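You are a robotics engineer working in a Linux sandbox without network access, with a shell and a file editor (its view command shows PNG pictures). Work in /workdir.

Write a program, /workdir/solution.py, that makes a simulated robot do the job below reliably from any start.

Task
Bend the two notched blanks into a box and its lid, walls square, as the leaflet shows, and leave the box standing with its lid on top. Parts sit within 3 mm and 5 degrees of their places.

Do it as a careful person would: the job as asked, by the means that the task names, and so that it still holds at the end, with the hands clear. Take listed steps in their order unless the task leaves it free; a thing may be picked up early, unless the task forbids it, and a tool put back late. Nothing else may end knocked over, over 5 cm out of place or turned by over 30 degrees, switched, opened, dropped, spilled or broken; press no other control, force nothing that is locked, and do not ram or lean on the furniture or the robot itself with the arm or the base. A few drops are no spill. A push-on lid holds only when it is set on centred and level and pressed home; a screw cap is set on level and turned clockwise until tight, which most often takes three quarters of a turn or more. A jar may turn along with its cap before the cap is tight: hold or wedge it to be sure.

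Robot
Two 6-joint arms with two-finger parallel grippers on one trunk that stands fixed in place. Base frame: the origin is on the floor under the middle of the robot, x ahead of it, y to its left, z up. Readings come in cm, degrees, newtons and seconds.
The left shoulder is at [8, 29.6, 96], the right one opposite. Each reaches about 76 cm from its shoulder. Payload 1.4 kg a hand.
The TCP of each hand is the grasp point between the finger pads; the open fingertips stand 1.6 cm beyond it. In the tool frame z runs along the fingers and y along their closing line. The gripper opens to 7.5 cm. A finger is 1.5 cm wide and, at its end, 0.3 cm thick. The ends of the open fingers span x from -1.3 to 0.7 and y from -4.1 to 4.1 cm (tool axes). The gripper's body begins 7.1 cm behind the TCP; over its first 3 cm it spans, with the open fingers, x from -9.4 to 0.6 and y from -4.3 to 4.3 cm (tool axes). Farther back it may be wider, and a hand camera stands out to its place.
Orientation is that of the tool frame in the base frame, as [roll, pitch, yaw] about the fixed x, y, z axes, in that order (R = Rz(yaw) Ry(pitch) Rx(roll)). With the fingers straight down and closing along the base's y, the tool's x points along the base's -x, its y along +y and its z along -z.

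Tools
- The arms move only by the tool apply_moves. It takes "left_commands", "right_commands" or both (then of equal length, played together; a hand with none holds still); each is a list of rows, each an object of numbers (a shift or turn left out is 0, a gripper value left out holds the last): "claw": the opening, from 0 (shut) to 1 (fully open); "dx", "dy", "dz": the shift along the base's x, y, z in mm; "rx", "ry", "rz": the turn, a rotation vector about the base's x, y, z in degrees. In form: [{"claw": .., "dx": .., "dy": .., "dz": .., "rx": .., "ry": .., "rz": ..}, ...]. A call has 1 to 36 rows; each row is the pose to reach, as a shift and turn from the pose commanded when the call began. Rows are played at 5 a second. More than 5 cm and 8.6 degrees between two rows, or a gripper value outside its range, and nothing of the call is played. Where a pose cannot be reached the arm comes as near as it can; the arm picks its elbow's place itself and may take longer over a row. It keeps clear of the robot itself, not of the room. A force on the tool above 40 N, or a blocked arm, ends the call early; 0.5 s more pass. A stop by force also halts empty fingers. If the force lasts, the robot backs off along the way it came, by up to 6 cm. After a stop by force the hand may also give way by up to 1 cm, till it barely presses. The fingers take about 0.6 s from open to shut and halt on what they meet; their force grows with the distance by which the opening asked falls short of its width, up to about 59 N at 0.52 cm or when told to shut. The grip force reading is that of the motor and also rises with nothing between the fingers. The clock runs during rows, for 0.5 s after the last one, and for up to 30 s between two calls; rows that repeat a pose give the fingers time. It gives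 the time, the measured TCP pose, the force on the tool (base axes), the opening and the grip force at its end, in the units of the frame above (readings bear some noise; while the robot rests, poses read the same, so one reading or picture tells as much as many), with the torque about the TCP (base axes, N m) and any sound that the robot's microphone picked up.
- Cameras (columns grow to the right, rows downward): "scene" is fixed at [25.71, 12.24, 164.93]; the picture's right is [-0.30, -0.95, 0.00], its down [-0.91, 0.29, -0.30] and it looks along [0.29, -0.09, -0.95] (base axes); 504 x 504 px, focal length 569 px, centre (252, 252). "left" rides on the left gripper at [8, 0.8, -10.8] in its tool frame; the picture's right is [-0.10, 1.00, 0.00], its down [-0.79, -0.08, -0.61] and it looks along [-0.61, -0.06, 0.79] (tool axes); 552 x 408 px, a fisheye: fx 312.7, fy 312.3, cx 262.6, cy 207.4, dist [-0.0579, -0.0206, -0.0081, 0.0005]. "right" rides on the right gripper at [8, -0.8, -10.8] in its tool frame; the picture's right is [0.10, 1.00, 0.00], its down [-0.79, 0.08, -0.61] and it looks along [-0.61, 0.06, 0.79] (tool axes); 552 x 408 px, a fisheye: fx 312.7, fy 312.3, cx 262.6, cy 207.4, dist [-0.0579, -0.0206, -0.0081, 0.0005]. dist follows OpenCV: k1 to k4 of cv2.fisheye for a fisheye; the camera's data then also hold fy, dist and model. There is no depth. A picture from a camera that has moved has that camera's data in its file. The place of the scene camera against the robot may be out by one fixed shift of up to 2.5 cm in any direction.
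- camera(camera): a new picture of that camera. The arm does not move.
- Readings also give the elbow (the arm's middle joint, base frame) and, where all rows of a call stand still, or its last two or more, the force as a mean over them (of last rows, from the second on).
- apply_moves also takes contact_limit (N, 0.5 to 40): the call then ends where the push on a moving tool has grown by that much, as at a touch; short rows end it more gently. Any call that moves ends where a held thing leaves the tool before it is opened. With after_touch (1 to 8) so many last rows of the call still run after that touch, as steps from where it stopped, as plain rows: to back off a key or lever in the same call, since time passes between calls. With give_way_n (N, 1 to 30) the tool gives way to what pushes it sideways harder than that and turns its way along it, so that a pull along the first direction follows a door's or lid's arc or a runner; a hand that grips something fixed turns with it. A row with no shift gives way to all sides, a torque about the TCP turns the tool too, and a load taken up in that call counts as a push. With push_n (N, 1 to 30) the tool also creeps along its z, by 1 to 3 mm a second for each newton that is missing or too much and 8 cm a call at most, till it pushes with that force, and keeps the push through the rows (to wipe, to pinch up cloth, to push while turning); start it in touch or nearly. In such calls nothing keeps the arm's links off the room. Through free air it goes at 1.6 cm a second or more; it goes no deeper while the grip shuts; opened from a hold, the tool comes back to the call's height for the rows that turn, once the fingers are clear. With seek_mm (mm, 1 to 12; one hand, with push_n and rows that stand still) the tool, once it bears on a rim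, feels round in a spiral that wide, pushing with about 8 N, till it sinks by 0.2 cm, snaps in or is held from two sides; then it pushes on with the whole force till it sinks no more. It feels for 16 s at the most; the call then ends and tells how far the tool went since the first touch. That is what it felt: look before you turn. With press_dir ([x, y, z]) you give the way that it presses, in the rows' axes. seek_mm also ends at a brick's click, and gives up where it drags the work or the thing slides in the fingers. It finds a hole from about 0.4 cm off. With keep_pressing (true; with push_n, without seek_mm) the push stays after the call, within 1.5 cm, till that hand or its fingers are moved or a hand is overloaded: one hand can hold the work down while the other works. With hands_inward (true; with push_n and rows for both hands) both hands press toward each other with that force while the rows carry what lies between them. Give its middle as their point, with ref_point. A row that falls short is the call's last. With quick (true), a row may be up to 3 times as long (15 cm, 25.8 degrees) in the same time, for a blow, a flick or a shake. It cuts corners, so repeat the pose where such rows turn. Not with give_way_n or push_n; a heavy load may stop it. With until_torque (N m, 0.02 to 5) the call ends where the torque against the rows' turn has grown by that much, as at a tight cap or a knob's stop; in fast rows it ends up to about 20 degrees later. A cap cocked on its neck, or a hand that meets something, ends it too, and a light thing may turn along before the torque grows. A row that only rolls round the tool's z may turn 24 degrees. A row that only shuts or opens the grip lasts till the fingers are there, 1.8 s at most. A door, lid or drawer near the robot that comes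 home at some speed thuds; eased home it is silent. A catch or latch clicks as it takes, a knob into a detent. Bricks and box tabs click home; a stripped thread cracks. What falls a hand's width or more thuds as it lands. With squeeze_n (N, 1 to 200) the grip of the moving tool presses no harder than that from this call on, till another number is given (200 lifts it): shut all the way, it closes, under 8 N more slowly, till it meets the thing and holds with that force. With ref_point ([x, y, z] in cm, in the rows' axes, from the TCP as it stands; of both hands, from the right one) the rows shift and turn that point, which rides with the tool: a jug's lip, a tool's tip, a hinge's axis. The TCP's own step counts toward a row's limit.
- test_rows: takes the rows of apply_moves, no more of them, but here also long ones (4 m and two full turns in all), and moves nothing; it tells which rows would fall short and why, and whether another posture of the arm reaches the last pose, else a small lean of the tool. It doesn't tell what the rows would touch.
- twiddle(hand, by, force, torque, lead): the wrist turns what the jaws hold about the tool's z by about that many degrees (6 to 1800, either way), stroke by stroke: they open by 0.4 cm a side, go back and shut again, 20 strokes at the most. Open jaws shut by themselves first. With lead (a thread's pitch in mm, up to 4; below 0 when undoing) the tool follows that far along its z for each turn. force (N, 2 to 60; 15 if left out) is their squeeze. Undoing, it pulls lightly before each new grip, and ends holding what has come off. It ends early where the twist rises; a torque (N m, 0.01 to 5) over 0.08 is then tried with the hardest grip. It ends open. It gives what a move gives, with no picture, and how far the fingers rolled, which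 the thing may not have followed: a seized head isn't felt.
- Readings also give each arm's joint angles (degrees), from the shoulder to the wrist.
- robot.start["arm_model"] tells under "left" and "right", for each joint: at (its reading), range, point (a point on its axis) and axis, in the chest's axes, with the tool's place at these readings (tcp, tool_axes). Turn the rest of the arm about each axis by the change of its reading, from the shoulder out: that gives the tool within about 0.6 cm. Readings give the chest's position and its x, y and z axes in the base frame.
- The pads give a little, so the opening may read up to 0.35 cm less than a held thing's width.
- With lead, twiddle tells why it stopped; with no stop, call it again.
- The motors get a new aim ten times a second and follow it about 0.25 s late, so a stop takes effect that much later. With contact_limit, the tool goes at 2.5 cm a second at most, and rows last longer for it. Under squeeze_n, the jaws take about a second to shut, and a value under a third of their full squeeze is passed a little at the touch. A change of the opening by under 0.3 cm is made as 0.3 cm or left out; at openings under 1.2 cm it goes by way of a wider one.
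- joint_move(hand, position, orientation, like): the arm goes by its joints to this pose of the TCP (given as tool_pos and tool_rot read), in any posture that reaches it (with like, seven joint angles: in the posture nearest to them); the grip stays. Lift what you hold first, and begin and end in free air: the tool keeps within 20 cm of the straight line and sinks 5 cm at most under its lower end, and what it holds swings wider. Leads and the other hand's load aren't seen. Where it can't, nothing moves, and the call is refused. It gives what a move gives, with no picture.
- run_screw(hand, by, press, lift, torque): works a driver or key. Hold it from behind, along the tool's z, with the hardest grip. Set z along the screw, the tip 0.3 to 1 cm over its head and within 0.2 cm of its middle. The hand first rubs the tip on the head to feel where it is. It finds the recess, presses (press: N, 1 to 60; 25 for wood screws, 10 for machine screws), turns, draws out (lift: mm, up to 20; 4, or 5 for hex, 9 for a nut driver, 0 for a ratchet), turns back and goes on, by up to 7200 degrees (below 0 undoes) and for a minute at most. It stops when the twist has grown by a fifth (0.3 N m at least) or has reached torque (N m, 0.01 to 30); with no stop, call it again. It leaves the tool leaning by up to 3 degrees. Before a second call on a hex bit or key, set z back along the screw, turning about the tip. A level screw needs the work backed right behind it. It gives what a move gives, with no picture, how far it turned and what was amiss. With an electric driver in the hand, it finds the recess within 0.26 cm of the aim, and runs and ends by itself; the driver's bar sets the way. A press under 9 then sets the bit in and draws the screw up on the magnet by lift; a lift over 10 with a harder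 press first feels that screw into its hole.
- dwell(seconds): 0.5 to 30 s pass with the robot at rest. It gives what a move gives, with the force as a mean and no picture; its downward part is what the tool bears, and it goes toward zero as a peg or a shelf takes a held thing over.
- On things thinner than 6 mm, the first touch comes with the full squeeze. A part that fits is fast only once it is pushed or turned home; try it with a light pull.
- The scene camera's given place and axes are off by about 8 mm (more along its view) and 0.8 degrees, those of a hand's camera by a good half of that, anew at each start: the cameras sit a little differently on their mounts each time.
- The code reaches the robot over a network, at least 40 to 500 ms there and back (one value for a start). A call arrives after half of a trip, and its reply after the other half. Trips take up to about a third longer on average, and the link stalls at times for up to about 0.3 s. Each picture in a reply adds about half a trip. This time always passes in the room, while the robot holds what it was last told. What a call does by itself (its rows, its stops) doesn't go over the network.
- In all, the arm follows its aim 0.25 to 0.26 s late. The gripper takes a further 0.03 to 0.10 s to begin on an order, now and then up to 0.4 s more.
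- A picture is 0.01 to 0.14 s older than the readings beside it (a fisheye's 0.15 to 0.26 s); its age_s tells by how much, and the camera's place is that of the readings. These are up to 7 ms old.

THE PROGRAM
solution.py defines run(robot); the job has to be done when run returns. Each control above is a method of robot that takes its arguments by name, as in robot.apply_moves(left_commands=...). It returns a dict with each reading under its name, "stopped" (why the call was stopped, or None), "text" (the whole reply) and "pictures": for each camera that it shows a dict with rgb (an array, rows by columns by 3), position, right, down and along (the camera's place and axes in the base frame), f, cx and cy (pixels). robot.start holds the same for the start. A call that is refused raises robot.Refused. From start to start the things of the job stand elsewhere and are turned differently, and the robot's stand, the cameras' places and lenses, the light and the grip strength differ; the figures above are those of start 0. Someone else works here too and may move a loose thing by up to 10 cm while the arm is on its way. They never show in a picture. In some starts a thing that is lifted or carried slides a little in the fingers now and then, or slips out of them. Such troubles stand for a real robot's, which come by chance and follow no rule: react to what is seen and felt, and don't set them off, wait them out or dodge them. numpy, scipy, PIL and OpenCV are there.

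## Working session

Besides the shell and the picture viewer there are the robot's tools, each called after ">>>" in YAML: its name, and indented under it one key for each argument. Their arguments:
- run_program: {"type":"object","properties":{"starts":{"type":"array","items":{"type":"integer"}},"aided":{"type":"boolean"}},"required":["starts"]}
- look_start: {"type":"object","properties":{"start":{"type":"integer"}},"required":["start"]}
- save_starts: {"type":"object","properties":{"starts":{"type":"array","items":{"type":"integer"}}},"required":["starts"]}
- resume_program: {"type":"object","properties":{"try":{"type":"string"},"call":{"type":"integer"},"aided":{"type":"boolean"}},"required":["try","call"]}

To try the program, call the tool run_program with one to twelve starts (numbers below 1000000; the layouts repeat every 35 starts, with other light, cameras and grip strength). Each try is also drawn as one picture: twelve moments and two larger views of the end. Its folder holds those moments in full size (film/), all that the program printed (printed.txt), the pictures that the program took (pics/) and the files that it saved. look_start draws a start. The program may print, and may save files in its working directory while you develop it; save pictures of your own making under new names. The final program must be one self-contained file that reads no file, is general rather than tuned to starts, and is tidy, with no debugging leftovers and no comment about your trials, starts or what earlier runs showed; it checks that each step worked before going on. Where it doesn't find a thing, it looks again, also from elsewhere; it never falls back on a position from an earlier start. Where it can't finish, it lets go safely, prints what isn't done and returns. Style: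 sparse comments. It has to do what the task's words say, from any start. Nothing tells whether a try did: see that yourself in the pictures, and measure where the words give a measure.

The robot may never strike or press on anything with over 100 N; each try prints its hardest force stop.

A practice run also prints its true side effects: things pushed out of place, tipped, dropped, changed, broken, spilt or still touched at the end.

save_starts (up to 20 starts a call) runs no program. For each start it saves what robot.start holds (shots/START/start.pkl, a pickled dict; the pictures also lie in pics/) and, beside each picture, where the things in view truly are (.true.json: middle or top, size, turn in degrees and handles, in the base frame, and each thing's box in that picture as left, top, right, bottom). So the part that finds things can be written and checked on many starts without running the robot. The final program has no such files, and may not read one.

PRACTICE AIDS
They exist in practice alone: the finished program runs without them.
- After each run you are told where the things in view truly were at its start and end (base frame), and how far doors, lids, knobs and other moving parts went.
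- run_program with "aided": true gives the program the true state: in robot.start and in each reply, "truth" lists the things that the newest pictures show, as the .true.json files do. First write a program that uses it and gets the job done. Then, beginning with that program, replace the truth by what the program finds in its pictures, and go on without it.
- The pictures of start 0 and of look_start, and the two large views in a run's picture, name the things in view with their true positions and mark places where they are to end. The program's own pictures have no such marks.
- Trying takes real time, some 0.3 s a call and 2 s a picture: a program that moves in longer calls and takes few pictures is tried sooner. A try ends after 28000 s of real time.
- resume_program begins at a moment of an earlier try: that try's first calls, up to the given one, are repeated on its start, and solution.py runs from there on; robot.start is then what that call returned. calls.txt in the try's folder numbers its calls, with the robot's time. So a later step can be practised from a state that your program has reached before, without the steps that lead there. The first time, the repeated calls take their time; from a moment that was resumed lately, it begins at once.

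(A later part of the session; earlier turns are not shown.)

```bash
cd /workdir && cat src/g_job.py
```

```text
# ---------------------------------------------------------------- the job

BACKDROPS = ((33, 28, 93, 10, 0), (36, 26, 89, -5, 50), (32, 23, 90, -18, -10), (36, 24, 89, 10, 0), (32, 30, 90, -10, -70),
             (37, 26, 90, 0, -55), (39, 30, 88, 0, 0), (31, 20, 88, 20, 0))  # the dark fingers only show against a light one
OUTLOOKS = ((35, 17, 93, 0), (38, 14, 90, 25), (33, 24, 95, 30), (40, 20, 95, -20), (29, 15, 92, -10), (36, 28, 91, -35))
GENTLE, FIRM = 14, 25  # newtons of grip; a firm one bends the walls in, unless it is near the floor or the block backs them
STEEP, SQUARE = 51, 86.5  # the jaws slide off walls that are less than steep
DRAG = 1.8  # newtons that slide a block, for each cm of its height


class Job:
    def __init__(self, robot):
        self.rig = Rig(robot)
        self.world = World(self.rig)
        self.left, self.right = self.rig.arms
        self.box, self.lid = self.world.trays
        self.troubles = Trouble, robot.Refused

    def travel(self, arm, T, gap=None):
        if arm.solve(T)[1] < 0:
            raise Trouble(f"the {arm.side} hand cannot reach")
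        done = self.rig.move({arm: arm.aims(plan_route(self.world, arm, T, max(arm.gap, gap or 0)))}, gap=gap)
        if done and arm.adrift:
            arm.anchor()
        self.check_grip(arm)
        if not done:
            raise Trouble(f"the {arm.side} arm was stopped on its way")

    def park(self, *arms):
        for arm in arms:
            if arm.adrift or norm(between(arm.pose, rest_pose(self.world, arm))) > 6:
                self.travel(arm, rest_pose(self.world, arm))

    def calibrate(self):
        """Finds each hand camera's true place on its gripper from the fingers in its picture."""
        mounts = {arm: [] for arm in self.rig.arms}
        for x, y, z, lean, yaw in BACKDROPS:
            todo = [arm for arm in mounts if len(mounts[arm]) < 2]
            if not todo:
                break
            self.rig.move({arm: [shift(x, arm.sign * y, z) @ turn(z=arm.sign * yaw) @ turn(y=-lean) @ DOWN] for arm in todo}, step=3, gap=7.5)
            for arm in todo:
                view = self.world.picture(arm.side)
                arm.given_mount = inv(arm.reading) @ view.pose
                mount = find_mount(view, arm.given_mount, arm.gap)
                if mount is not None:
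                    mounts[arm].append(between(arm.given_mount, mount))
        for arm, found in mounts.items():
            if not found:
                raise Trouble(f"the {arm.side} camera does not see its fingers")
            note('mount', *found)  # dev
            arm.mount = nudge(arm.given_mount, np.mean(found, 0))

    def survey(self):
        """Looks over the bench with the empty hands until each part that lies there has been seen twice."""
        world, taken = self.world, []
        arms = [arm for arm in self.rig.arms if world.load(arm) is None]
        seen = {tray: 0 for tray in world.trays if tray.holder is None}
        for k, (x, y, z, yaw) in enumerate(OUTLOOKS):
            x += max([np.clip(tray.pose[0, 3] - 48, 0, 10) for tray in seen if tray.vacated is not None and seen[tray] < 2], default=0)
            for arm in arms:
                inward = 0 if len(arms) == 2 else 12
                self.travel(arm, shift(x, 4 + arm.sign * (y - inward), z) @ turn(z=-arm.sign * yaw) @ turn(y=-12) @ DOWN, 0)
            views = {arm: world.view(arm) for arm in arms}
            for tray in seen:
                if tray.seat is not None and not k:
                    world.loosen(tray, yaw=2, xy=0.5)
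                if k == 3 and not seen[tray] and tray.vacated is None and tray.folded:
                    tray.lose()
                for arm in [] if tray.lost else arms[::1 if tray is self.box else -1]:
                    if tray is self.box and world.covered:
                        seen[tray] = 2 * (seen[self.lid] > 0)
                    elif tray.seat is not None and world.observe(arm, views[arm], tray, 0.7):
                        seen[tray] += 1
                    elif seen[tray] < 2 and tray.vacated is None and (k or tray.seat is None) and world.find(arm, views[arm], tray):
                        seen[tray] = 1
                if seen[tray] < min(k, 2) and tray.vacated is not None and world.find_fallen(views, taken[-2:], tray, 4 + 3 * k):
                    seen[tray] = 1 + (k > 2 and seen[tray] > 0)
            for arm in arms:
                views[arm].pose = arm.pose @ arm.mount
            taken += views.values()
            if k and min(seen.values(), default=2) >= 2 and (world.baulk is not None or world.find_baulk(taken)):
                return world.find_room(taken)
        raise Trouble("not found: " + (" and ".join(tray.name for tray in seen if seen[tray] < 2) or "the timber behind the blanks"))

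    def hover(self, tray, poses_of, gap=0.0, away=UP):
        """Brings the hands to just short of the poses that `poses_of` gives for the tray, and looks."""
        world, missed = self.world, 0
        for _ in range(5):
            goals = {arm: frame(away * min(1.2 + 2 * world.doubt(arm, tray) + 2 * missed, 5)) @ T for arm, T in poses_of().items()}
            for arm, T in goals.items():
                self.travel(arm, T, gap)
            ahead = {arm: between(arm.pose, T)[3:] for arm, T in poses_of().items()}
            world.loosen(tray, yaw=0.3, xy=0.05)
            if not any([world.look(arm, tray) for arm in goals]):
                missed += 1
                world.loosen(tray, yaw=3, xy=0.6)
                if missed == 2:
                    break
            elif all(norm(between(arm.pose, T)[3:] - ahead[arm]) < 0.4 for arm, T in poses_of().items()):
                return
        raise Trouble(f"lost sight of the {tray.name}")

    def press(self, pushes, angles, goals, forces, rows=3):
        """Aims each fingertip at the goal for its flap, with a force that leans a little toward the hinge."""
        normals = {arm: push.normal((angles[arm] + goals[arm]) / 2 + 4) for arm, push in pushes.items()}
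        return self.rig.move({arm: [arm.aims(push.pose(goals[arm], push.bias), -forces[arm] * normals[arm], push.tip)]
                              for arm, push in pushes.items()}, rows=rows)

    def follow(self, tray, pushes):
        """Looks while the hands press, and tells how each one touches its flap."""
        world = self.world
        world.loosen(tray, yaw=0.5, xy=0.1)
        for arm, push in pushes.items():
            world.swing(tray, push.flap, push.progress(arm.pose).angle, 8)
            world.unsettle(arm)
        for arm in pushes:
            world.look(arm, tray)
        for push in pushes.values():
            if world.flap_doubt(tray)[push.flap] < 2.5:
                push.reached = min(push.reached, tray.angles[push.flap] + 3)
        touches = {arm: push.progress(arm.pose) for arm, push in pushes.items()}
        for arm, t in touches.items(): note('   ', arm.side[0], 'at', float(t.angle), 'r', float(t.lever), 'hold', float(t.hold), t.stray[:2].round(1), 'F', (pushes[arm].axes(t.angle) @ (arm.force @ tray.pose[:3, :3])).round(), '|', told(tray) if arm is self.right else tray.angles.round())  # dev
        return touches

    def touch_flaps(self, tray, pushes):
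        """Sets both fingertips on their flaps. On steep end walls they start near the hinge, as the first one
        to touch tips the blank, and the other wall would rise past a fingertip at its rim."""
        paths = {}
        for arm, push in pushes.items():
            angle = tray.angles[push.flap]
            high = -0.35 * tray.wall * (push.flap in ENDS and tray.angles[ENDS].max() > 58)
            start, *path = (push.pose(angle, off) for off in (vec(high, 0, 0.4), vec(high, 0, -0.2), -0.25 * UP))
            arm.slide(start)
            arm.settle(start)
            paths[arm] = arm.aims(np.array(path[not high:]))
        self.rig.move(paths, rows=3)

    def stroke(self, tray, pushes):
        """Bends two flaps on in steps, as long as both fingertips stay in place. Tells whether they got there."""
        angle = {arm: tray.angles[push.flap] for arm, push in pushes.items()}
        force = {arm: min(0.7 * push.needed(angle[arm]), 20) for arm, push in pushes.items()}
        goal, slipped, done, history, there = dict(angle), [], False, [], 0
        self.touch_flaps(tray, pushes)
        for step in range(24):
            if not self.press(pushes, angle, goal, force, rows=3 if step else 5):
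                break
            touches, strayed, stride = self.follow(tray, pushes), False, np.clip(190 / max(force.values()), 7, 14)
            for arm, push in pushes.items():
                touch, normal, most = touches[arm], push.normal(touches[arm].angle), tray.bearable[push.flap]
                felt, needed = arm.force @ normal, push.force_at(touch.lever)
                slipped += [arm] * int(touch.hold < 0)
                strayed |= touch.hold < 0.2 or abs(touch.stray[0]) > tray.wall / 3
                strayed |= needed > min(1.6 * push.needed(touch.angle), 1.1 * most) and touch.angle < push.end - 5 or felt > 35
                back = 0.6 * np.clip(touch.stray - np.clip(touch.stray, -0.08, 0.08), -0.6, 0.6)
                push.bias = np.clip(push.bias - back, (np.clip((touch.angle - 80) / 35, -1, 0), -1, -1), 1)
                more = np.clip(0.5 * np.radians(goal[arm] - touch.angle) * touch.lever * (normal @ arm.stiffness(arm.joints) @ normal), -3, 3)
                if not step or touch.angle < min(angle[arm] + 3, goal[arm] - 5):
                    more, stride = max(more, 2, 0.2 * force[arm] * (not step)), min(stride, 9)
                force[arm] += min(more, 1.5 * needed + 3 - felt, most - felt, most + 4 - force[arm])
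                angle[arm] = touch.angle
                if push.flap in ENDS and step > 2 and felt > needed + 1 and touch.angle < min(7, touches[self.rig.other(arm)].angle - 8):
                    tray.resting, strayed = push.flap, True
                if felt > 0.7 * needed:
                    push.reached = max(push.reached, touch.angle)
            behind = [angle[arm] for arm, push in pushes.items() if angle[arm] < min(push.end - 5, 74)]
            there = 0 if behind else there + 1
            done = not slipped and there > all(push.heavy and push.flap in LONG for push in pushes.values())  # a low wall is easily misread
            history.append(sum(angle.values()))
            stalled = step > 6 and history[-1] < history[-5] + 5
            if done or strayed or stalled:
                tray.bearable = np.minimum(tray.bearable + 1.2 * (stalled and not done), 33)
                break
            goal = {arm: max(min(min(behind, default=90) + stride, push.end + 2), angle[arm]) for arm, push in pushes.items()}
        home = done and all(push.end == 90 for push in pushes.values())
        if home:
            self.press_home(pushes, force, touches)
            tray.pressings += 1
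            touches = self.follow(tray, pushes)
            angle = {arm: touch.angle for arm, touch in touches.items()}
            done = home = all(touch.angle > 76 and touch.hold > 0 for touch in touches.values())
        if not slipped and all(push.flap in ENDS and angle[arm] > 60 for arm, push in pushes.items()):
            self.back_off(pushes)
        else:
            self.let_up(pushes, angle, slipped)
        for arm, push in pushes.items():
            self.world.swing(tray, push.flap, *((88.5, 3) if home else (angle[arm], 7 if done else 18)))
            self.world.unsettle(arm, fresh=True)
        self.world.loosen(tray, yaw=2, xy=0.4)
        return done

    def let_up(self, pushes, angles, slipped):
        """Takes the fingers off the flaps by way of the rims, as a tip that has dug in would lift the blank.
        One that has slipped off backs out along itself."""
        paths = {}
        for arm, push in pushes.items():
            way, _, off = push.axes(min(angles[arm], 90)) @ push.tray.pose[:3, :3].T
            past = way * np.clip(push.progress(arm.pose).hold + 0.5, 0.5, 1.3)
            steps = np.array([0 * UP, past + 0.4 * off, past + 0.4 * off, past + 1.8 * off, 2 * off + 0.7 * push.tray.wall * UP])
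            height = apply(inv(push.tray.pose) @ arm.pose, FINGER_SKIN)[:, 2].min() + push.tray.block_height
            steps[:, 2] = np.maximum(steps[:, 2], min(0.4 - height, 0))
            paths[arm] = arm.aims(frame(-vec(0, 1.8, 1.8, 1.8, 4)[:, None] * arm.pose[:3, 2] if arm in slipped else steps) @ arm.pose)
        self.rig.move(paths, rows=3)

    def back_off(self, pushes):
        """Draws the fingers straight back from steep walls. A tip that has dug in lags behind; leant further out, it comes free."""
        pressed = {arm: arm.pose for arm in pushes}
        out = {arm: push.tray.pose[:3, :3] @ OUTWARD[push.flap] for arm, push in pushes.items()}
        self.rig.move({arm: [arm.aims(T), arm.aims(frame(1.2 * out[arm]) @ T)] for arm, T in pressed.items()}, rows=4)
        for arm, push in pushes.items():
            note('    lag', arm.side, float((apply(arm.aim, push.tip) - apply(arm.reading, push.tip)) @ out[arm]), arm.force, told(push.tray))  # dev
            if (apply(arm.aim, push.tip) - apply(arm.reading, push.tip)) @ out[arm] > 0.8:
                tip = frame(apply(pressed[arm], push.tip))
                leans = tip @ frame(R=rot(np.outer(range(0, 25, 3), np.cross(UP, out[arm])))) @ inv(tip) @ pressed[arm]
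                room = self.world.room(arm_spheres(arm, arm.solve(leans)[0], 0), push.tray)
                leans = leans[room >= min(room[0], 0.5)]
                self.rig.move({arm: arm.aims(np.r_[leans, frame(np.outer((0, 1.2), out[arm])) @ leans[-1]])}, rows=2)
        self.rig.move({arm: [arm.aims(frame(0.8 * out[arm] + 0.7 * push.tray.wall * UP) @ arm.pose)] for arm, push in pushes.items()}, rows=3)

    def press_home(self, pushes, force, touches):
        """Presses both end walls against the block, with more than the force that bends them."""
        wanted = {arm: min(1.2 * push.force_at(touches[arm].lever) + 4, 7.3 * push.tray.wall, 21) for arm, push in pushes.items()}
        square = dict.fromkeys(pushes, 90)
        self.press(pushes, square, square, {arm: min(force[arm], wanted[arm] - 4) for arm in pushes}, rows=4)
        for _ in range(14):
            short = {arm: wanted[arm] - arm.force @ push.normal(90) for arm, push in pushes.items()}
            note('    home', [round(float(v)) for v in wanted.values()], [round(float(v), 1) for v in short.values()], told(pushes[self.left].tray))  # dev
            extra = {arm: arm.yielding(arm.joints, -np.clip(0.6 * short[arm], -1.5, 1.5) * push.normal(90), push.tip) for arm, push in pushes.items()}
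            if max(short.values()) < 1 or not self.rig.move({arm: [arm.chain(arm.solve(arm.aim)[0] + extra[arm])[0]] for arm in pushes}, rows=2):
                break

    def fold(self, tray, flaps):
        pushes = plan_fold(self.world, tray, flaps)
        self.park(*pushes)
        self.hover(tray, lambda: {arm: push.pose(tray.angles[push.flap]) for arm, push in pushes.items()})
< truncated lines 238-357 >
...tices a tray that has slipped out, or has turned in the fingers; that one is laid down."""
        tray = self.world.load(arm)
        if tray is None or arm.gap > 2 * tray.reach[LEFT] - 0.8:
            return
        self.world.hand_over(tray, None)
        tray.lose()
        arm.jaws(0, GENTLE)
        arm.jaws(0, GENTLE)  # a gentle grip closes slowly
        if arm.gap > 1.5:
            self.lay_down(arm, tray)
        arm.jaws(7.5)
        raise Trouble(f"the {tray.name} slipped in the {arm.side} hand")

    def lay_down(self, arm, tray):
        """Lowers whatever is in the hand until the bench bears it, at the nearest free spot."""
        world = self.world
        tray.pose = shift(z=50) @ tray.pose
        spots, cost = free_spots(world, tray, False)
        hands = shift(z=8) @ spots @ turn(y=-10) @ DOWN
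        costs = cost + rate_poses(world, arm, hands, None) + norm((hands - arm.pose)[:, :2, 3]) / 10
        self.travel(arm, hands[costs.argmin()])
        self.lower(arm, 7 + tray.wall)
        tray.pose = spots[costs.argmin()]
        arm.jaws(7.5)
        arm.slide(shift(z=7) @ arm.pose)

    def see_grip(self, arm):
        """Measures how the tray sits in the fingers, where it may have slid or swung; tells whether it was seen."""
        world = self.world
        tray, view = world.load(arm), world.view(arm)
        world.loosen(tray, 2, 2, 0.25, 0.25)
        fit = world.match(arm, view, tray)[0]
        swung = arm.pose @ turn(y=np.arange(-60, 61, 12)) @ tray.seat if fit.share < 0.75 else []
        return world.choose({arm: view}, tray, swung, (5, 5, 0.8, 0.8), 0.7, 1.3 * fit.merit + 5) or world.observe(arm, view, tray)

    def clasp(self, arm, tray, grip, force):
        self.straddle(arm, tray, grip)
        arm.jaws(0, force)
        note('  grasp', round(arm.gap * 100), self.rig.state[arm.side + '_finger_force'], arm.force, told(tray))  # dev
        excess = arm.gap - 2 * tray.reach[LEFT]
        if not -0.08 < excess < 0.7:
            self.withdraw(arm, tray)
            if -0.3 < excess < 0 and tray.folded and tray.vacated is None:  # the bare block
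                tray.lose()
            raise Trouble(f"the {arm.side} hand missed the {tray.name}")

    def grasp(self, arm, tray, grip):
        self.clasp(arm, tray, grip, GENTLE if grip[2, 2] > 0 else FIRM)
        self.world.hand_over(tray, arm)

    def pick(self, tray, arm, grip):
        """Lifts the tray clear. Its walls drag on the block, and it would jam if the wrist gave way to that."""
        self.park(self.rig.other(arm))
        self.grasp(arm, tray, grip)
        start, top, pull = arm.pose, apply(tray.pose, tray.hull())[:, 2].max(), 3
        for rise in np.arange(0.3, tray.wall + 2.2, 0.6):
            if not self.rig.move({arm: [arm.aims(shift(z=rise) @ start, pull * UP, tray.seat[:3, 3])]}, rows=2):
                break
            pull = np.clip(-arm.force[2], 1.5, 9)
            note('    lift', float(rise), between(start, arm.pose), arm.force @ tray.pose[:3, :3], told(tray)[20:])  # dev
        for _ in range(4):
            self.check_grip(arm)
            self.see_grip(arm)
            clear = apply(tray.pose, tray.hull())[:, 2].min() - top
            note('  picked', float(clear), slant(tray.pose), arm.force, told(tray))  # dev
            if clear > 0.6:
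                return
            arm.slide(frame(-1.2 * np.sign(tray.pose[2, 0]) * tray.pose[:3, 0] * (1, 1, 0)) @ arm.pose)  # unhooks the low end
            arm.slide(shift(z=1.5 - clear) @ arm.pose, 0.4)
        self.lower(arm, 8)
        self.release(arm, tray)
        raise Trouble(f"the {tray.name} does not come free")

    def lower(self, arm, depth, force=5):
        """Goes down until something bears the hand; tells whether it did within that depth."""
        for _ in range(int(depth / 0.25) + 1):
            if not self.rig.move({arm: [shift(z=-0.25) @ arm.aim]}) or arm.force[2] > force:
                self.check_grip(arm)
                return True
        return False

    def release(self, arm, tray):
        self.world.hand_over(tray, None)
        self.withdraw(arm, tray)

    def set_down(self, tray, spot):
        arm, world = tray.holder, self.world
        self.park(self.rig.other(arm))
        self.travel(arm, shift(z=2.5) @ spot @ inv(tray.seat))
        self.see_grip(arm)
        arm.slide(shift(z=1) @ spot @ inv(tray.seat))
        arm.settle(shift(z=1) @ spot @ inv(tray.seat), 0.15)
        self.check_grip(arm)
        if not self.lower(arm, 3.5):
            raise Trouble(f"nothing bears the {tray.name}")
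        note('  landed', arm.force, between(spot, tray.pose), told(tray))  # dev
        world.hand_over(tray, None)
        world.place(tray, frame([*tray.pose[:2, 3], spot[2, 3]], spot[:3, :3]), 0.3, 3, 0.6, 0.4)
        self.withdraw(arm, tray)
        if not world.look(arm, tray):
            self.survey()
        note('  set down', tray.pose[:3, 3], heading(tray.pose), told(tray))  # dev

    def move_aside(self, tray):
        """Stands the tray on a free part of the bench, the same side up."""
        if tray.holder is None:
            self.pick(tray, *plan_carrying(self.world, tray)[:2])
        self.set_down(tray, plan_carrying(self.world, tray)[2])

    def turn_over(self, tray):
        """One hand passes the tray to the other, which sets it down the other way up."""
        if tray.holder is None:
            self.pick(tray, *plan_turn(self.world, tray)[:2])
        giver, give, meet, take, spot = plan_turn(self.world, tray)
        taker = self.rig.other(giver)
        note('turn', giver.side, meet[:3, 3], spot[:3, 3], heading(spot))  # dev
        self.park(taker)
        self.travel(giver, meet @ give)
        self.see_grip(giver)
        self.grasp(taker, tray, take)
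        self.withdraw(giver, tray)
        self.park(giver)
        self.check_grip(taker)
        self.see_grip(taker)
        self.set_down(tray, spot)

    def feel_side(self, tray):
        """Finds out which side of a fallen tray is up, by whether the shut fingers sink into it."""
        arm, grip = plan_feeling(self.world, tray)
        self.park(self.rig.other(arm))
        self.hover(tray, lambda: {arm: tray.pose @ grip})
        arm.slide(tray.pose @ grip)
        if self.lower(arm, 1.9) == tray.rim_up:
            tray.pose = tray.pose @ tray.face(True)
        tray.side_known = True
        arm.slide(shift(z=4) @ arm.pose)
        note('  felt', tray.name, tray.rim_up, told(tray))  # dev

    def tip_over(self, tray):
        """Pinches a tray that lies on a long wall, and leans it over until it falls flat."""
        arm, grip, leant = plan_tipping(self.world, tray)
        self.park(self.rig.other(arm))
        self.straddle(arm, tray, grip)
        arm.jaws(0, GENTLE / 2)
        arm.slide(shift(z=2) @ arm.pose)
        arm.slide(leant @ grip)
        arm.jaws(tray.wall + 1.5)
        arm.slide(arm.pose @ shift(z=-tray.grip_depth - 2))
        tray.pose = leant
        tray.lose()
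        self.retreat()
        self.survey()

    def shove(self, tray):
        """Pushes a tray out of a place where the open jaws have no room."""
        arm, start, end, move = plan_shoving(self.world, tray)
        self.park(self.rig.other(arm))
        self.travel(arm, shift(z=4) @ start, 0)
        arm.slide(start)
        arm.settle(start, 0.2)
        arm.slide(end)
        arm.settle(end, 0.2)
        arm.slide(shift(z=4) @ arm.pose)
        tray.pose = move @ tray.pose
        self.world.loosen(tray, yaw=8, xy=1)
        if not self.world.on_bench(tray):
            tray.lose()
        note('  shoved', arm.side, move[:3, 3], told(tray))  # dev
        self.retreat()
        self.survey()

    def free(self, tray):
        """Gets a fallen tray to lie flat where it can be gripped, with its side known."""
        world = self.world
        for _ in range(5):
            flat = slant(tray.pose) < 50
            if flat and not tray.side_known and can(plan_feeling, world, tray):
                self.feel_side(tray)
            if flat and tray.side_known and can(plan_gripping, world, tray):
                return
            if not flat and can(plan_tipping, world, tray):
                self.tip_over(tray)
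            else:
                self.shove(tray)
        raise Trouble(f"the {tray.name} does not lie flat and free")

    def orient(self, tray, rim_up):
        """Gets a tray to lie, or to hang in a hand, with the wanted side up."""
        if tray.holder is None and tray.vacated is not None:
            self.free(tray)
        if tray.rim_up != rim_up:
            self.turn_over(tray)

    def cover(self):
        """Hooks one corner of the tilted lid over the box, and draws the box along while levelling the lid."""
        world, box, lid = self.world, self.box, self.lid
        if lid.holder is None:
            self.pick(lid, *plan_covering(world)[:2])
        arm, _, way, steps = plan_covering(world)
        self.park(self.rig.other(arm))

        def hand(step):
            return lid_seat(box.pose @ way, box) @ step @ inv(lid.seat)

        seen = []
        for step in steps[:len(APPROACH)]:
            self.travel(arm, hand(step))
            self.see_grip(arm)
            world.loosen(box, yaw=0.5, xy=0.1)
            seen.append(world.look(arm, box))
            note('  over', seen, world.doubt(arm, box), told(lid)[20:42], told(box)[20:42])  # dev
            if not any(seen) and len(seen) == 2:
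                raise Trouble("lost sight of the box")
        for step in steps[len(APPROACH):]:
            arm.slide(hand(step), 0.4)
            arm.settle(hand(step), 0.1, 2)
            self.check_grip(arm)
            note('  entry', between(hand(step), arm.pose), arm.force.round(), told(lid)[20:42], told(box)[20:42])  # dev
        home = hand(np.eye(4))[2, 3]
        for x, y, yaw in ((0, 0, 0), (0.3, 0.3, 2), (-0.3, 0.3, -2), (-0.3, -0.3, 2), (0.3, -0.3, -2)):
            self.rig.move({arm: [nudge(arm.aim, vec(0, 0, yaw, x, y, 0.3))]})
            self.lower(arm, 3)
            note('  home', float(arm.pose[2, 3] - home), told(lid), told(box))  # dev
            if arm.pose[2, 3] < home + 0.75:
                break
        else:
            arm.slide(shift(z=4) @ arm.pose, 0.4)
            raise Trouble("the lid does not go on")
        self.release(arm, lid)
        world.close_box()

    # ---- the whole

    @property
    def box_stands(self):
        box = self.box
        return box.holder is None and box.side_known and box.rim_up and self.world.on_bench(box)

    @property
    def lid_is_on(self):
        rise = self.lid.pose[2, 3] - self.box.pose[2, 3] - self.box.wall
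        note('  lid on?', float(rise), slant(self.lid.pose), told(self.lid))  # dev
        return self.box_stands and self.world.covered and not self.lid.rim_up and slant(self.lid.pose) < 4 and abs(rise) < 0.9

    def form(self, tray):
        """Bends the long walls, then the end walls, for which the block is turned so that both hands get behind them."""
        for _ in range(16):
            if tray.angles[LONG].min() < STEEP + 3:
                self.fold(tray, LONG)
            elif tray.angles[LONG].min() < SQUARE:
                self.squeeze(tray)
            elif tray.resting is not None:
                self.recentre(tray)
            elif tray.angles[ENDS].min() < SQUARE - np.clip(tray.pressings - 2, 0, 2):
                if not tray.crosswise:
                    tray.home = tray.pose if tray.home is None else tray.home
                    self.slew(tray)
                self.fold(tray, ENDS)
            else:
                note('formed', tray.name, tray.angles.round(1), told(tray))  # dev
                tray.formed = True
                return
        raise Trouble(f"the walls of the {tray.name} are not square")

    def assemble(self):
        world, box, lid = self.world, self.box, self.lid

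        def handy(pose):
            return rate_covering(world, pose @ BOTH_WAYS)[0].min() < 20

        if (lid.holder is not None or world.covered) and not (self.box_stands and handy(box.pose)):
            self.move_aside(lid)
            self.survey()
        if not self.box_stands:
            self.orient(box, True)
        if not self.box_stands:
            self.move_aside(box)
        self.orient(lid, False)
        if not handy(box.pose):
            self.orient(box, True)
            self.move_aside(box if can(plan_carrying, world, box) and handy(plan_carrying(world, box)[2]) else lid)
        self.cover()
        self.survey()
        if not self.lid_is_on:
            raise Trouble("the lid is not down on the box")

    def work(self):
        if any(arm.mount is None for arm in self.rig.arms):
            self.calibrate()
        self.survey()
        for tray in self.world.trays:
            note(tray.name, tray.pose[:3, 3], heading(tray.pose), tray.angles.round())  # dev
            if not tray.formed:
                self.form(tray)
            if tray.vacated is None and tray.home is not None and tray.crosswise:
                self.slew(tray)
        if not self.lid_is_on:
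            self.assemble()
        self.park(*self.rig.arms)

    def retreat(self):
        for arm in self.rig.arms:
            with suppress(Trouble):
                self.check_grip(arm)
            if arm.pose[2, 3] < self.world.bench + 12:
                arm.slide(shift(z=3) @ arm.pose)
        for arm in sorted(self.rig.arms, key=lambda arm: self.world.load(arm) is not None):
            self.park(arm)

    def give_up(self):
        """Puts down what the hands hold: on a free spot, or else on its block."""
        for tray in self.world.trays:
            arm = tray.holder
            with suppress(*self.troubles):
                if arm is not None:
                    self.set_down(tray, plan_carrying(self.world, tray)[2])
            with suppress(*self.troubles):
                if tray.holder is not None:
                    self.travel(arm, frame(tray.block[:3, 3] + 8 * UP) @ turn(y=-12) @ DOWN)
                    self.lower(arm, 13)
                    self.release(arm, tray)
        with suppress(*self.troubles):
            self.retreat()

    def run(self):
        for attempt in range(10):
            try:
                if attempt:
                    self.retreat()
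                self.work()
                return print("Done: the box stands with its lid on.")
            except self.troubles as trouble:
                print(f"Looking again: {trouble}.")
                note('TROUBLE', trouble, told(self.box), '|', told(self.lid))  # dev
        self.give_up()
        unbent = [f"the walls of the {tray.name} are not all bent square" for tray in self.world.trays if tray.angles.min() < 85]
        print("Not done:", "; ".join(unbent + ["the lid is not seen to be on the standing box"]))


def run(robot):
    Job(robot).run()
```

```bash
cd /workdir && sed -n 234,360p src/g_job.py
```

```text
    def fold(self, tray, flaps):
        pushes = plan_fold(self.world, tray, flaps)
        self.park(*pushes)
        self.hover(tray, lambda: {arm: push.pose(tray.angles[push.flap]) for arm, push in pushes.items()})
        done = self.stroke(tray, pushes)
        note('  bent', done, told(tray), tray.angles.round(), *[p.bias[:2] for p in pushes.values()])  # dev
        if not done or flaps is ENDS:
            self.park(*pushes)
            if done and tray.pressings > 1:
                self.flatten(tray)
            self.survey()

    def flatten(self, tray):
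        """Presses the floor back down, as one end rides up when a single wall is pressed home."""
        arm, pose = plan_feeling(self.world, tray)
        self.travel(arm, shift(z=1.5) @ tray.pose @ pose, 0)
        self.lower(arm, 4, 20)
        note('  flattened', arm.force, told(tray))  # dev
        arm.slide(shift(z=4) @ arm.pose)

    def straddle(self, arm, tray, grip):
        """Brings the open jaws over the tray."""
        axis = 1 + np.abs(grip[1:3, 2]).argmax()
        away = -np.sign(grip[axis, 2]) * tray.pose[:3, axis]
        self.hover(tray, lambda: {arm: frame(away * tray.grip_depth) @ tray.pose @ grip}, 7.5, away)
        before = frame(away * (tray.grip_depth + 0.5)) @ tray.pose @ grip
        arm.slide(before)
        arm.settle(before)
        if not arm.slide(tray.pose @ grip, 0.6) or between(arm.pose, tray.pose @ grip)[3:] @ away < -0.8:
            arm.slide(before)
            raise Trouble(f"the fingers met the {tray.name}")
        arm.settle(tray.pose @ grip, 0.12, 1)

    def withdraw(self, arm, tray):
        """Opens the jaws and backs out past the tray's walls."""
        arm.jaws(7.5)
        way = tray.pose[:3, 2]
        arm.slide(frame(-np.sign(way @ arm.pose[:3, 2]) * way * (tray.wall + 1.5)) @ arm.pose)

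    def squeeze(self, tray):
        """Presses the long walls square between the jaws. Both fingers have to meet their walls at once,
        and bear down on them while they slant, or the blank rolls off its block."""
        world, width, deepest = self.world, 2 * tray.reach[LEFT], min(tray.wall, 3)
        out = 1 / np.tan(np.radians(np.clip(tray.angles[LONG], 45, 89)))
        arm, grip = plan_visit(world, tray, *grips_on(tray, False, deepest - 0.3, np.arange(-5, 5.1), 24))
        grip = shift(z=-apply(grip, FINGER_SKIN)[:, 2].min() - 0.4) @ grip
        self.park(self.rig.other(arm))
        for play in (7.5 - width, 1.1, 0.7):
            even = play / 2 * (out[0] - out[1]) / out.sum()
            safe = np.clip(even, 0.25 - play / 2, play / 2 - 0.25)
            if play > 1.1:
                self.straddle(arm, tray, shift(y=safe) @ grip)
            else:
                arm.slide(tray.pose @ shift(y=safe) @ grip)
                arm.jaws(width + play)
            if tray.angles[LONG].min() < STEEP:
                return self.withdraw(arm, tray)
            bears = self.lower(arm, deepest - 0.7)
            note('  bear', bears, play, float(apply(inv(tray.pose) @ arm.pose, FINGER_SKIN)[:, 2].min()), tray.angles[LONG], arm.force, told(tray))  # dev
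            if bears:
                break
        self.rig.move({arm: [tray.pose @ shift(y=2 * (even - safe), z=-0.9 * bears) @ inv(tray.pose) @ arm.aim]}, rows=2)
        note('  bear+', arm.force, told(tray))  # dev
        arm.jaws(0)
        if -0.4 < arm.gap - width < -0.025:  # one side of the floor has lifted, so the walls are askew
            note('  askew', round(100 * arm.gap), told(tray))  # dev
            self.withdraw(arm, tray)
            arm.jaws(width - 1.4)
            self.lower(arm, 5, 24)
            note('  flat', arm.force, told(tray))  # dev
            arm.slide(tray.pose @ shift(z=deepest + 0.5) @ grip)
            arm.jaws(7.5)
            arm.slide(tray.pose @ grip)
            arm.jaws(0)
        square = abs(arm.gap - width - 0.03) < 0.14
        note('  squeezed', round(100 * arm.gap), self.rig.state[arm.side + '_finger_force'], arm.force, told(tray))  # dev
        self.withdraw(arm, tray)
        world.loosen(tray, yaw=2, xy=0.3)
        for flap in LONG:
            world.swing(tray, flap, *((90, 2) if square else (tray.angles[flap], 15)))
        world.look(arm, tray)
        if not square:
            self.survey()

    def slew(self, tray):
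        """Takes blank and block between the jaws and turns them on the bench."""
        arm, grip, moves = plan_slewing(self.world, tray)
        self.park(self.rig.other(arm))
        self.clasp(arm, tray, grip, FIRM)
        held = inv(tray.pose) @ arm.pose
        for move in moves:
            if not np.allclose(move, np.eye(4)):
                goal, drag = tray.pose @ move, DRAG * tray.block_height * np.sign(move[1, 3]) * tray.pose[:3, 1]
                self.rig.move({arm: arm.aims(line(arm.pose, goal @ held, 0.6), drag)})
                reached = inv(goal) @ arm.pose @ inv(held)
                tray.pose = goal @ shift(y=reached[1, 3]) @ turn(z=heading(reached))
                arm.slide(tray.pose @ held)
                arm.settle(tray.pose @ held, 0.1, 2)
                note('  slewed', between(np.eye(4), reached), arm.force, arm.gap, tray.pose[:2, 3], told(tray))  # dev
        self.withdraw(arm, tray)
        self.world.loosen(tray, yaw=4, xy=0.5, z=0.1)
        if not self.world.look(arm, tray):
            self.survey()
        note('  slewn', tray.pose[:3, 3], heading(tray.pose), told(tray))  # dev

    def recentre(self, tray):
        """Slides the blank along its block until the flap that lay on the block overhangs again."""
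        way, tray.resting = frame(0.9 * OUTWARD[tray.resting]), None
        arm, grip = plan_visit(self.world, tray, *grips_on(tray, False, tray.grip_depth, (0,)))
        self.park(self.rig.other(arm))
        self.clasp(arm, tray, grip, GENTLE)
        goal = tray.pose @ way @ inv(tray.pose) @ arm.pose
        arm.slide(goal, 0.3)
        arm.settle(goal, 0.1)
        tray.pose = tray.pose @ way
        self.withdraw(arm, tray)
        self.world.loosen(tray, yaw=2, xy=0.4)
        self.world.look(arm, tray)
        note('  recentred', told(tray))  # dev

    # ---- carrying

    def check_grip(self, arm):
        """Notices a tray that has slipped out, or has turned in the fingers; that one is laid down."""
        tray = self.world.load(arm)
        if tray is None or arm.gap > 2 * tray.reach[LEFT] - 0.8:
            return
```

```bash
cd /workdir && sed -n 1,275p src/f_plan.py
```

```text
# ---------------------------------------------------------------- planning

FINGER_SKIN = np.array([(x, s * y, z) for z in np.r_[1.56:0:-0.25, -0.3:-3.6:-0.4] for s in (-1, 1)
                        for x, y in np.linspace(*finger_corners(z), int(3.2 - 1.1 * min(z, 1)))])
PUSHED_TO = (90, 62, 90, 62)  # the jaws finish the long walls
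HALFWAY = (50, 35, 50, 35)  # a low wall takes much force, which no one posture of the hand bears all the way
Touch = namedtuple("Touch", "angle lever hold stray")


class Push:
    """One or many fingertip strokes on a flap. A row of `form` holds the tool's lean about x and y, its yaw,
    how far it turns with the flap, and the touching point's place from the hinge and along it."""

    def __init__(self, tray, flap, form):
        self.tray, self.flap, self.form = tray, flap, form
        self.bias, self.reached = np.zeros(3), tray.angles[flap]
        x, y, yaw, self.follow, self.radius, self.along = form.T
        self.R = (turn(x, y) @ turn(z=yaw) @ DOWN)[..., :3, :3]
        low, now = tray.wall < 3, min(tray.angles[flap], PUSHED_TO[flap])
        staged = low and min(now, tray.angles[flap - 2]) < HALFWAY[flap] - 15
        self.end = HALFWAY[flap] if staged else PUSHED_TO[flap]
        self.sweep = min(now, PUSHED_TO[flap] - 15), max(now, self.end)
        self.heavy = low and (flap in LONG or not staged)
        ends = FINGER_SKIN[FINGER_SKIN[:, 2] > TIP]
        low = np.exp(-self.axes(30)[2] @ self.turned(30) @ (ends - TIP_MIDDLE).T / 0.15)
        self.tip = low @ ends / low.sum(-1, keepdims=True)

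    def axes(self, angle):
        way, face = (v[self.flap] for v in self.tray.axes(np.full(4, angle)))
        return np.stack([way, HINGE[self.flap % 2], face])

    def turned(self, angle):
        return rot(HINGE[self.flap] * (self.follow * angle)[..., None]) @ self.R

    def touch(self, r, u, h, tilt=5, slack=0.2):
        """From the fingers' points in the flap's axes: the lowest height over the flap; the lever of that touch,
        should the hand tilt so far toward the hinge; and how far the fingers can slide before they slip off."""
        wall, span = self.tray.wall, self.tray.span[self.flap]
        h = np.where((r > -0.15) & (r < wall + 0.1) & (np.abs(u) < span + 0.1), h, 9)
        lever = np.take_along_axis(r, (h + np.radians(tilt) * r).argmin(-1)[..., None], -1)[..., 0]
        hold = np.where(h < h.min(-1, keepdims=True) + slack, np.minimum(wall - r, span - np.abs(u)), -1).max(-1)
        return h.min(-1), np.maximum(lever, 0.3 * wall), hold

    def contact(self, angle, tilt=5, slack=0.2):
        r, u, h = np.moveaxis(self.axes(angle) @ self.turned(angle) @ (FINGER_SKIN.T - self.tip[..., None]), -2, 0)
        return self.touch(r + self.radius[..., None], u + self.along[..., None], h, tilt, slack)

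    def pose(self, angle, off=0 * UP):
        place = np.stack([self.radius, self.along, SHEET / 2 - self.contact(angle)[0]], -1) + off
        tip = self.tray.reach[self.flap] * OUTWARD[self.flap] + place @ self.axes(angle)
        return self.tray.pose @ frame(tip, self.turned(angle)) @ frame(-self.tip)

    def normal(self, angle):
        """Against the push, which keeps a downward part so that the blank stays on its block."""
        return self.tray.pose[:3, :3] @ self.axes(min(angle, 82))[2]

    def needed(self, angle):
        return self.force_at(self.contact(angle)[1])

    def force_at(self, lever):
        return self.tray.torque[self.flap] / lever

    def progress(self, T):
        """The flap's angle under a tool at T, its lever and foothold, and how far the tip has strayed."""
        P = apply(inv(self.tray.pose) @ T, np.vstack([FINGER_SKIN, self.tip])) - self.tray.reach[self.flap] * OUTWARD[self.flap]
        polar = P @ OUTWARD[self.flap] - 1j * P[:, 2]
        on = (abs(polar) > 0.45 * self.tray.wall) & (abs(polar) < self.tray.wall + 0.2) & (abs(P @ HINGE[self.flap]) < self.tray.span[self.flap] + 0.2)
        angle = max(np.degrees(np.angle(polar[on]).max(initial=-1)), self.reached - 5)
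        r, u, h = self.axes(angle) @ P.T
        height, lever, hold = self.touch(r, u, h, slack=0.33)
        return Touch(angle, lever, hold if height < 0.4 else -1, vec(r[-1] - self.radius, u[-1] - self.along, 0))


def rate_pushes(world, arm, push):
    """The cost of each stroke, and the arm's spheres along it."""
    tray, flap = push.tray, push.flap
    others, costs, bodies = sheet_solids(tray, flap) + [block_solid(tray)], [], []
    for angle in np.linspace(*push.sweep, 3):
        T, force, axes = push.pose(angle), np.minimum(push.needed(angle), 60), push.axes(angle) @ tray.pose[:3, :3].T
        q, room = arm.solve(T)
        lead, K = arm.yielding(q, -force[:, None] * axes[2]), axes @ arm.stiffness(q) @ axes.T
        room = np.minimum(room, np.minimum(q + lead - arm.limits[:, 0], arm.limits[:, 1] - q - lead).min(-1))
        spheres = arm_spheres(arm, q, 0)
        cost = (norm(lead) / 22) ** 2 + 4 * lack(room - 2, 10) + 6 * lack(world.room(spheres, tray) - 0.3, 1.8)
        cost += 6 * lack((distance(arm_spheres(arm, q + lead, 0)[0], [TRUNK]) - spheres[1]).min(1) - 0.3, 1.8)
        cost += 2 * lack(distance(spheres[0][:, 6:FINGERS.stop], others).min(1) + 0.1, 0.5)
        cost += (K[:, :2, 2] / K[:, 2:, 2]) ** 2 @ vec(3, 1.5) * (1.3 - angle / 90)  # a wrong force makes the tip slide
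        cost += sum(0.4 * (tray.wall / push.contact(angle, tilt)[1]) ** 2 for tilt in (0, 8, 16))
        cost += 6 * lack(push.contact(angle, slack=0.03)[2], 0.35)
        costs.append(cost + (force / 17) ** 2 + 12 * lack(push.contact(angle)[2], 0.35 + 0.2 * tray.wall))
        bodies.append(spheres[0])
    cost = (np.max(costs, 0) + np.mean(costs, 0)) / 2 + 0.3 * (push.along / 3) ** 2
    # Under a heavy load a fingertip digs in if it stands upright on the sheet or leans far over sideways.
    x, y, _ = np.stack([push.axes(angle)[2] @ push.turned(angle) for angle in np.linspace(*push.sweep, 9)]).T
    digging = 12 * lack(np.hypot(np.minimum(x + 0.15, 0), y), 0.36) + 60 * np.maximum(abs(y) - 0.4, 0) ** 2
    cost += digging.max(1) * push.heavy + (12 + 10 * push.heavy) * np.maximum(x + 0.05, 0).max(1)
    return cost, np.stack(bodies, 1), spheres[1]


def plan_pushes(world, arm, tray, flap):
    """Good strokes for each of five places along the flap, by random search and refinement."""
    rng, count = world.rng, 8000
    lean = 68 * rng.random(count) ** 0.6 * np.exp(2j * np.pi * rng.random(count))
    places = np.linspace(-1, 1, 5) * min(tray.span[flap] - 1.3, 4.5)
    forms = np.c_[lean.real, lean.imag, rng.uniform(-180, 180, count), rng.uniform(-0.1, 0.8, count),
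                  tray.wall - rng.uniform(0.3, 1, count), rng.choice(places, count)]
    kept = []
    for scale in (1, 0.6, 0.3):
        push = Push(tray, flap, forms)
        forms = forms[np.min([arm.solve(push.pose(a))[1] for a in push.sweep], 0) > 1]
        if len(forms):
            cost, bodies, radii = rate_pushes(world, arm, Push(tray, flap, forms))
            best = [k for place in places for k in [k for k in np.argsort(cost) if forms[k, 5] == place][:16]]
            kept += [(cost[k], forms[k], bodies[k], radii) for k in best]
            forms = np.repeat(forms[best], 15, 0)
            forms = forms + scale * vec(7, 7, 14, 0.12, 0.12, 0) * rng.standard_normal(forms.shape)
    return sorted(kept, key=lambda row: row[0])


def plan_fold(world, tray, flaps):
    """A stroke for each hand, on opposite flaps and in line, so that the two hold the blank for each other."""
    best, (left, right) = (60,), world.rig.arms
    for a, b in (flaps, flaps[::-1]):
        theirs = plan_pushes(world, right, tray, b)
        for cost, form, body, radii in plan_pushes(world, left, tray, a):
            some = [row for row in theirs if row[1][5] == form[5] and cost + row[0] < best[0]]
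            if some:
                bodies = np.stack([row[2] for row in some])
                free = np.min([apart((bodies[:, k], radii), (body[k], radii)) for k in range(3)], 0)
                total = cost + np.array([row[0] for row in some]) + 5 * lack(free - 0.6, 2.5)
                if total.min() < best[0]:
                    best = (total.min(), {left: Push(tray, a, form), right: Push(tray, b, some[total.argmin()][1])})
                    why = (float(cost), float(some[total.argmin()][0]), float(free[total.argmin()]))  # dev
    if len(best) == 1:
        raise Trouble(f"no clear way to bend the walls of the {tray.name}")
    note('plan', tray.name, np.array(why).round(1), *[f"{p.flap} {p.form.round(1).tolist()} N {p.needed(0):.0f}/{p.needed(p.end):.0f} lead {[int(norm(a.yielding(a.solve(p.pose(t))[0], p.needed(t) * p.normal(t)))) for t in p.sweep]}" for a, p in best[1].items()])  # dev
    return best[1]


def rate_poses(world, arm, T, touched, limit=40):
    """The cost of poses of the open hand, by the joints' room and the arm's distance from things."""
    q, room = arm.solve(T)
    cost = 4 * lack(room - 2, 20)
    some = cost < limit
    cost[some] += 6 * lack(world.room(arm_spheres(arm, q[some], 7.5), touched) - 0.3, 1.8)
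    return cost


def rest_pose(world, arm):
    """Out of the way; with a load, over the bench."""
    if world.load(arm) is None:
        return shift(30, arm.sign * 36, 95) @ turn(y=-12) @ DOWN
    poses = shift(np.arange(30, 52, 2), 4 + arm.sign * 22, 91) @ turn(y=-12) @ DOWN
    return poses[np.argmin(4 * lack(world.bareness(poses[:, :3, 3]), 15) + rate_poses(world, arm, poses, None))]


def plan_route(world, arm, T, gap):
    """Poses through free air to T, by the shortest of a few routes that keeps clear; a load stays low and over the bench."""
    other, start, load = world.rig.other(arm), arm.pose, world.load(arm)
    theirs, point = arm_spheres(other, other.joints, other.gap), TIP_MIDDLE if load is None else load.seat[:3, 3]

    def raised(P, height):
        back = unit(vec(*arm.points[0][:2], 0) - P[:3, 3] * vec(1, 1, 0))
        poses = [frame(UP * height + back * height * part) @ P for part in (0.3, 0.7, 1.2)]
        return next((Q for Q in poses if arm.solve(Q)[1] > 4), poses[0])

    def level(height):
        poses = arm.chain(np.linspace(arm.solve(start)[0], arm.solve(T)[0], 6))[0]
        places = np.linspace(apply(start, point), apply(T, point), 6)
        places[:, 2] = places[:, 2].max() + height
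        return list(frame(places - apply(poses, point)) @ poses)[1:-1]

    routes = [[]] + [[raised(start, a), raised(T, b)] for a, b in ((2, 2), (5, 2), (2, 5), (5, 5))]
    routes += [[raised(start, a), *level(h), raised(T, a)] for a, h in ((2, 1), (4, 3), (5, 6), (7, 9))]
    routes += [[raised(start, 9), raised(T, 9)]] + [[raised(start, h), rest_pose(world, arm), raised(T, h)] for h in (3, 7)]
    costs, ways = [], []
    for k, stops in enumerate(routes):
        qs, room = arm.solve(np.array([start] + stops + [T]))
        q = np.vstack([np.linspace(a, b, int(np.abs(b - a).max() / 4) + 3)[1:] for a, b in zip(qs, qs[1:])])
        spheres, poses = arm_spheres(arm, q, gap, load), arm.chain(q)[0]
        free, places = np.minimum(world.room(spheres, carried=load), apart(spheres, theirs)), apply(poses, point)
        ends = np.min([free[i] + 0.3 * norm(spheres[0][:, 0] - spheres[0][i, 0]) for i in (0, -1)], 0)
        cost = 0.1 * k + 10 * np.maximum(np.minimum(ends - 0.2, 2.2) - free, 0).max() + 100 * (room[1:].min() < 1)
        if load is not None:
            exposed = 12 * lack(world.bareness(places), 12) + places[:, 2] / 8
            cost += exposed.max() - exposed[[0, -1]].max()
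        costs.append(cost)
        ways.append(poses)
        if min(costs) < 0.1 * (k + 1):
            break
    if min(costs) > 3: note('  travel', arm.side, np.round(costs, 1))  # dev
    return ways[np.argmin(costs)]


def grips_on(tray, from_rim, depth, places=(-1, 0, 1), most_lean=40):
    """Grips across the long walls, in the tray's frame, and what each costs by itself."""
    x, lean, way = (v.ravel() for v in np.meshgrid(places, np.arange(-most_lean, most_lean + 1, 8), (0, 180)))
    grips = tray.face(from_rim) @ shift(x, 0, -depth) @ turn(y=lean) @ turn(z=way) @ DOWN @ frame(-TIP_MIDDLE)
    beyond_view = apply(inv(grips), tray.hull())[..., 0].max(-1) - 9
    return grips, (lean / 35) ** 2 + (x / 4) ** 2 + (np.maximum(beyond_view, 0) / 2.5) ** 2


def carrying_grips(tray, from_rim, places=(-1, 0, 1)):
    """Grips whose fingertips are near the floor, where the walls are stiff."""
    return grips_on(tray, from_rim, tray.grip_depth if from_rim else 1.4, places)


def rate_visits(world, arm, tray, poses, grips):
    """The cost of coming down to each grip at each pose of the tray."""
    T = np.reshape(poses, (-1, 1, 4, 4)) @ grips
    return np.maximum(rate_poses(world, arm, T, tray), 4 * lack(arm.solve(shift(z=tray.wall + 2.5) @ T)[1] - 2, 20))


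def cheapest(costs, what):
    if not np.size(costs) or np.min(costs) > 30:
        raise Trouble(f"no clear way to {what}")
    note('  cheapest', what, float(np.min(costs)))  # dev
    return np.unravel_index(np.argmin(costs), np.shape(costs))


def plan_visit(world, tray, grips, cost):
    """The empty hand and the one of these grips that are easiest."""
    costs = [cost + rate_visits(world, arm, tray, tray.pose, grips)[0] + 99 * (world.load(arm) is not None) for arm in world.rig.arms]
    i, k = cheapest(costs, f"reach the {tray.name}")
    return world.rig.arms[i], grips[k]


def plan_slewing(world, tray):
    """How to turn a block crosswise, or back home once its blank is folded: the hand, its grip, and a move sideways,
    a turn and another move sideways. Moved lengthwise, the blank would leave its block behind."""
    headings = vec(heading(tray.home)) if tray.folded else np.arange(70, 111, 10.0)
    turns = (np.r_[headings, headings + 180] - heading(tray.pose) + 180) % 360 - 180
    before, by, after = (v.reshape(-1, 1) for v in np.meshgrid(np.arange(-6, 6.1, 1.5), turns[abs(turns) < 125], np.arange(-6, 6.1, 1.5)))
    part = np.arange(-1, 8) / 6
    ways = tray.pose @ shift(y=before * (part >= 0)) @ turn(z=by * np.clip(part, 0, 1)) @ shift(y=after * (part > 1))
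    (x, y), goals, others = tray.reach[:2], ways[:, -1], world.solids([tray])
    foot = cuboid((-x, x), (-y, y), (-tray.block_height,) * 2)[::4]
    outline = np.vstack([tray.points(tray.angles)[::12], tray.hull()[::2], foot])
    cost = 6 * lack(distance(apply(ways[:, 1:], outline), others).min((1, 2)) - 0.2, 1.3)
    cost += 3 * lack(world.bareness(apply(goals, foot)), 2).mean(1) + ((before / 5) ** 2 + (after / 5) ** 2 + (by / 100) ** 2)[:, 0]
    if tray.folded:
        cost += (norm((goals - tray.home)[:, :2, 3]) / 2) ** 2
    else:
        hands = np.vstack([cuboid((s * (x + 1), s * (x + 3.5 + out)), (-y, y), (z, z))[::4]
                           for s in (-1, 1) for out, z in ((0, -tray.wall), (3, 1.5))])
        cost += 5 * lack(distance(apply(goals, hands), others).min(1) + 0.5, 3) + 4 * lack(world.bareness(apply(goals, hands)), 1.5).mean(1)
        cost += ((abs(heading(tray.pose) + by[:, 0]) - 90) / 22) ** 2
    some = np.argsort(cost)[:150]
    grips, grip_cost = grips_on(tray, False, tray.grip_depth, (0,))
    costs = [cost[some, None] + grip_cost + 99 * (world.load(arm) is not None)
             + rate_visits(world, arm, tray, ways[some][:, [0, 1, 4, 7, 8]], grips).reshape(len(some), 5, -1).max(1) for arm in world.rig.arms]
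    i, j, k = cheapest(costs, f"turn the block of the {tray.name}")
    note('slew', world.rig.arms[i].side, tray.name, float(before[some[j], 0]), float(by[some[j], 0]), float(after[some[j], 0]), float(cost[some[j]]))  # dev
    return world.rig.arms[i], grips[k], (shift(y=before[some[j], 0]), turn(z=by[some[j], 0]), shift(y=after[some[j], 0]))


def plan_tipping(world, tray):
    """For a tray on its side: the hand, its grip from floor to rim, and the tray's pose when leant over."""
    up = np.sign(tray.pose[2, 1])
    top, foot = shift(0, vec(up, -up) * tray.reach[LEFT], -tray.wall / 2)
    grips, cost = grips_on(tray, False, tray.grip_depth)
    grips = top @ turn(x=-90 * up) @ grips
    leant = shift(z=0.4 * tray.wall + 0.6) @ tray.pose @ foot @ turn(x=vec(-58, 58)) @ inv(foot)
    landing = apply(leant @ top, cuboid((-6, 6), (0, 2 * up), (0, 0))) * (1, 1, 0) + UP * world.bench
    free = np.minimum(world.bareness(landing) + 1, distance(landing, world.solids([tray])))
    cost = cost + 8 * lack(np.maximum(free, 0), 3).max(-1)[:, None]
    costs = [cost + rate_visits(world, arm, tray, tray.pose, grips) + rate_poses(world, arm, leant[:, None] @ grips, tray)
             + 99 * (world.load(arm) is not None) for arm in world.rig.arms]
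    i, j, k = cheapest(costs, f"tip the {tray.name} over")
    return world.rig.arms[i], grips[k], leant[j]


def pokes(point):
```

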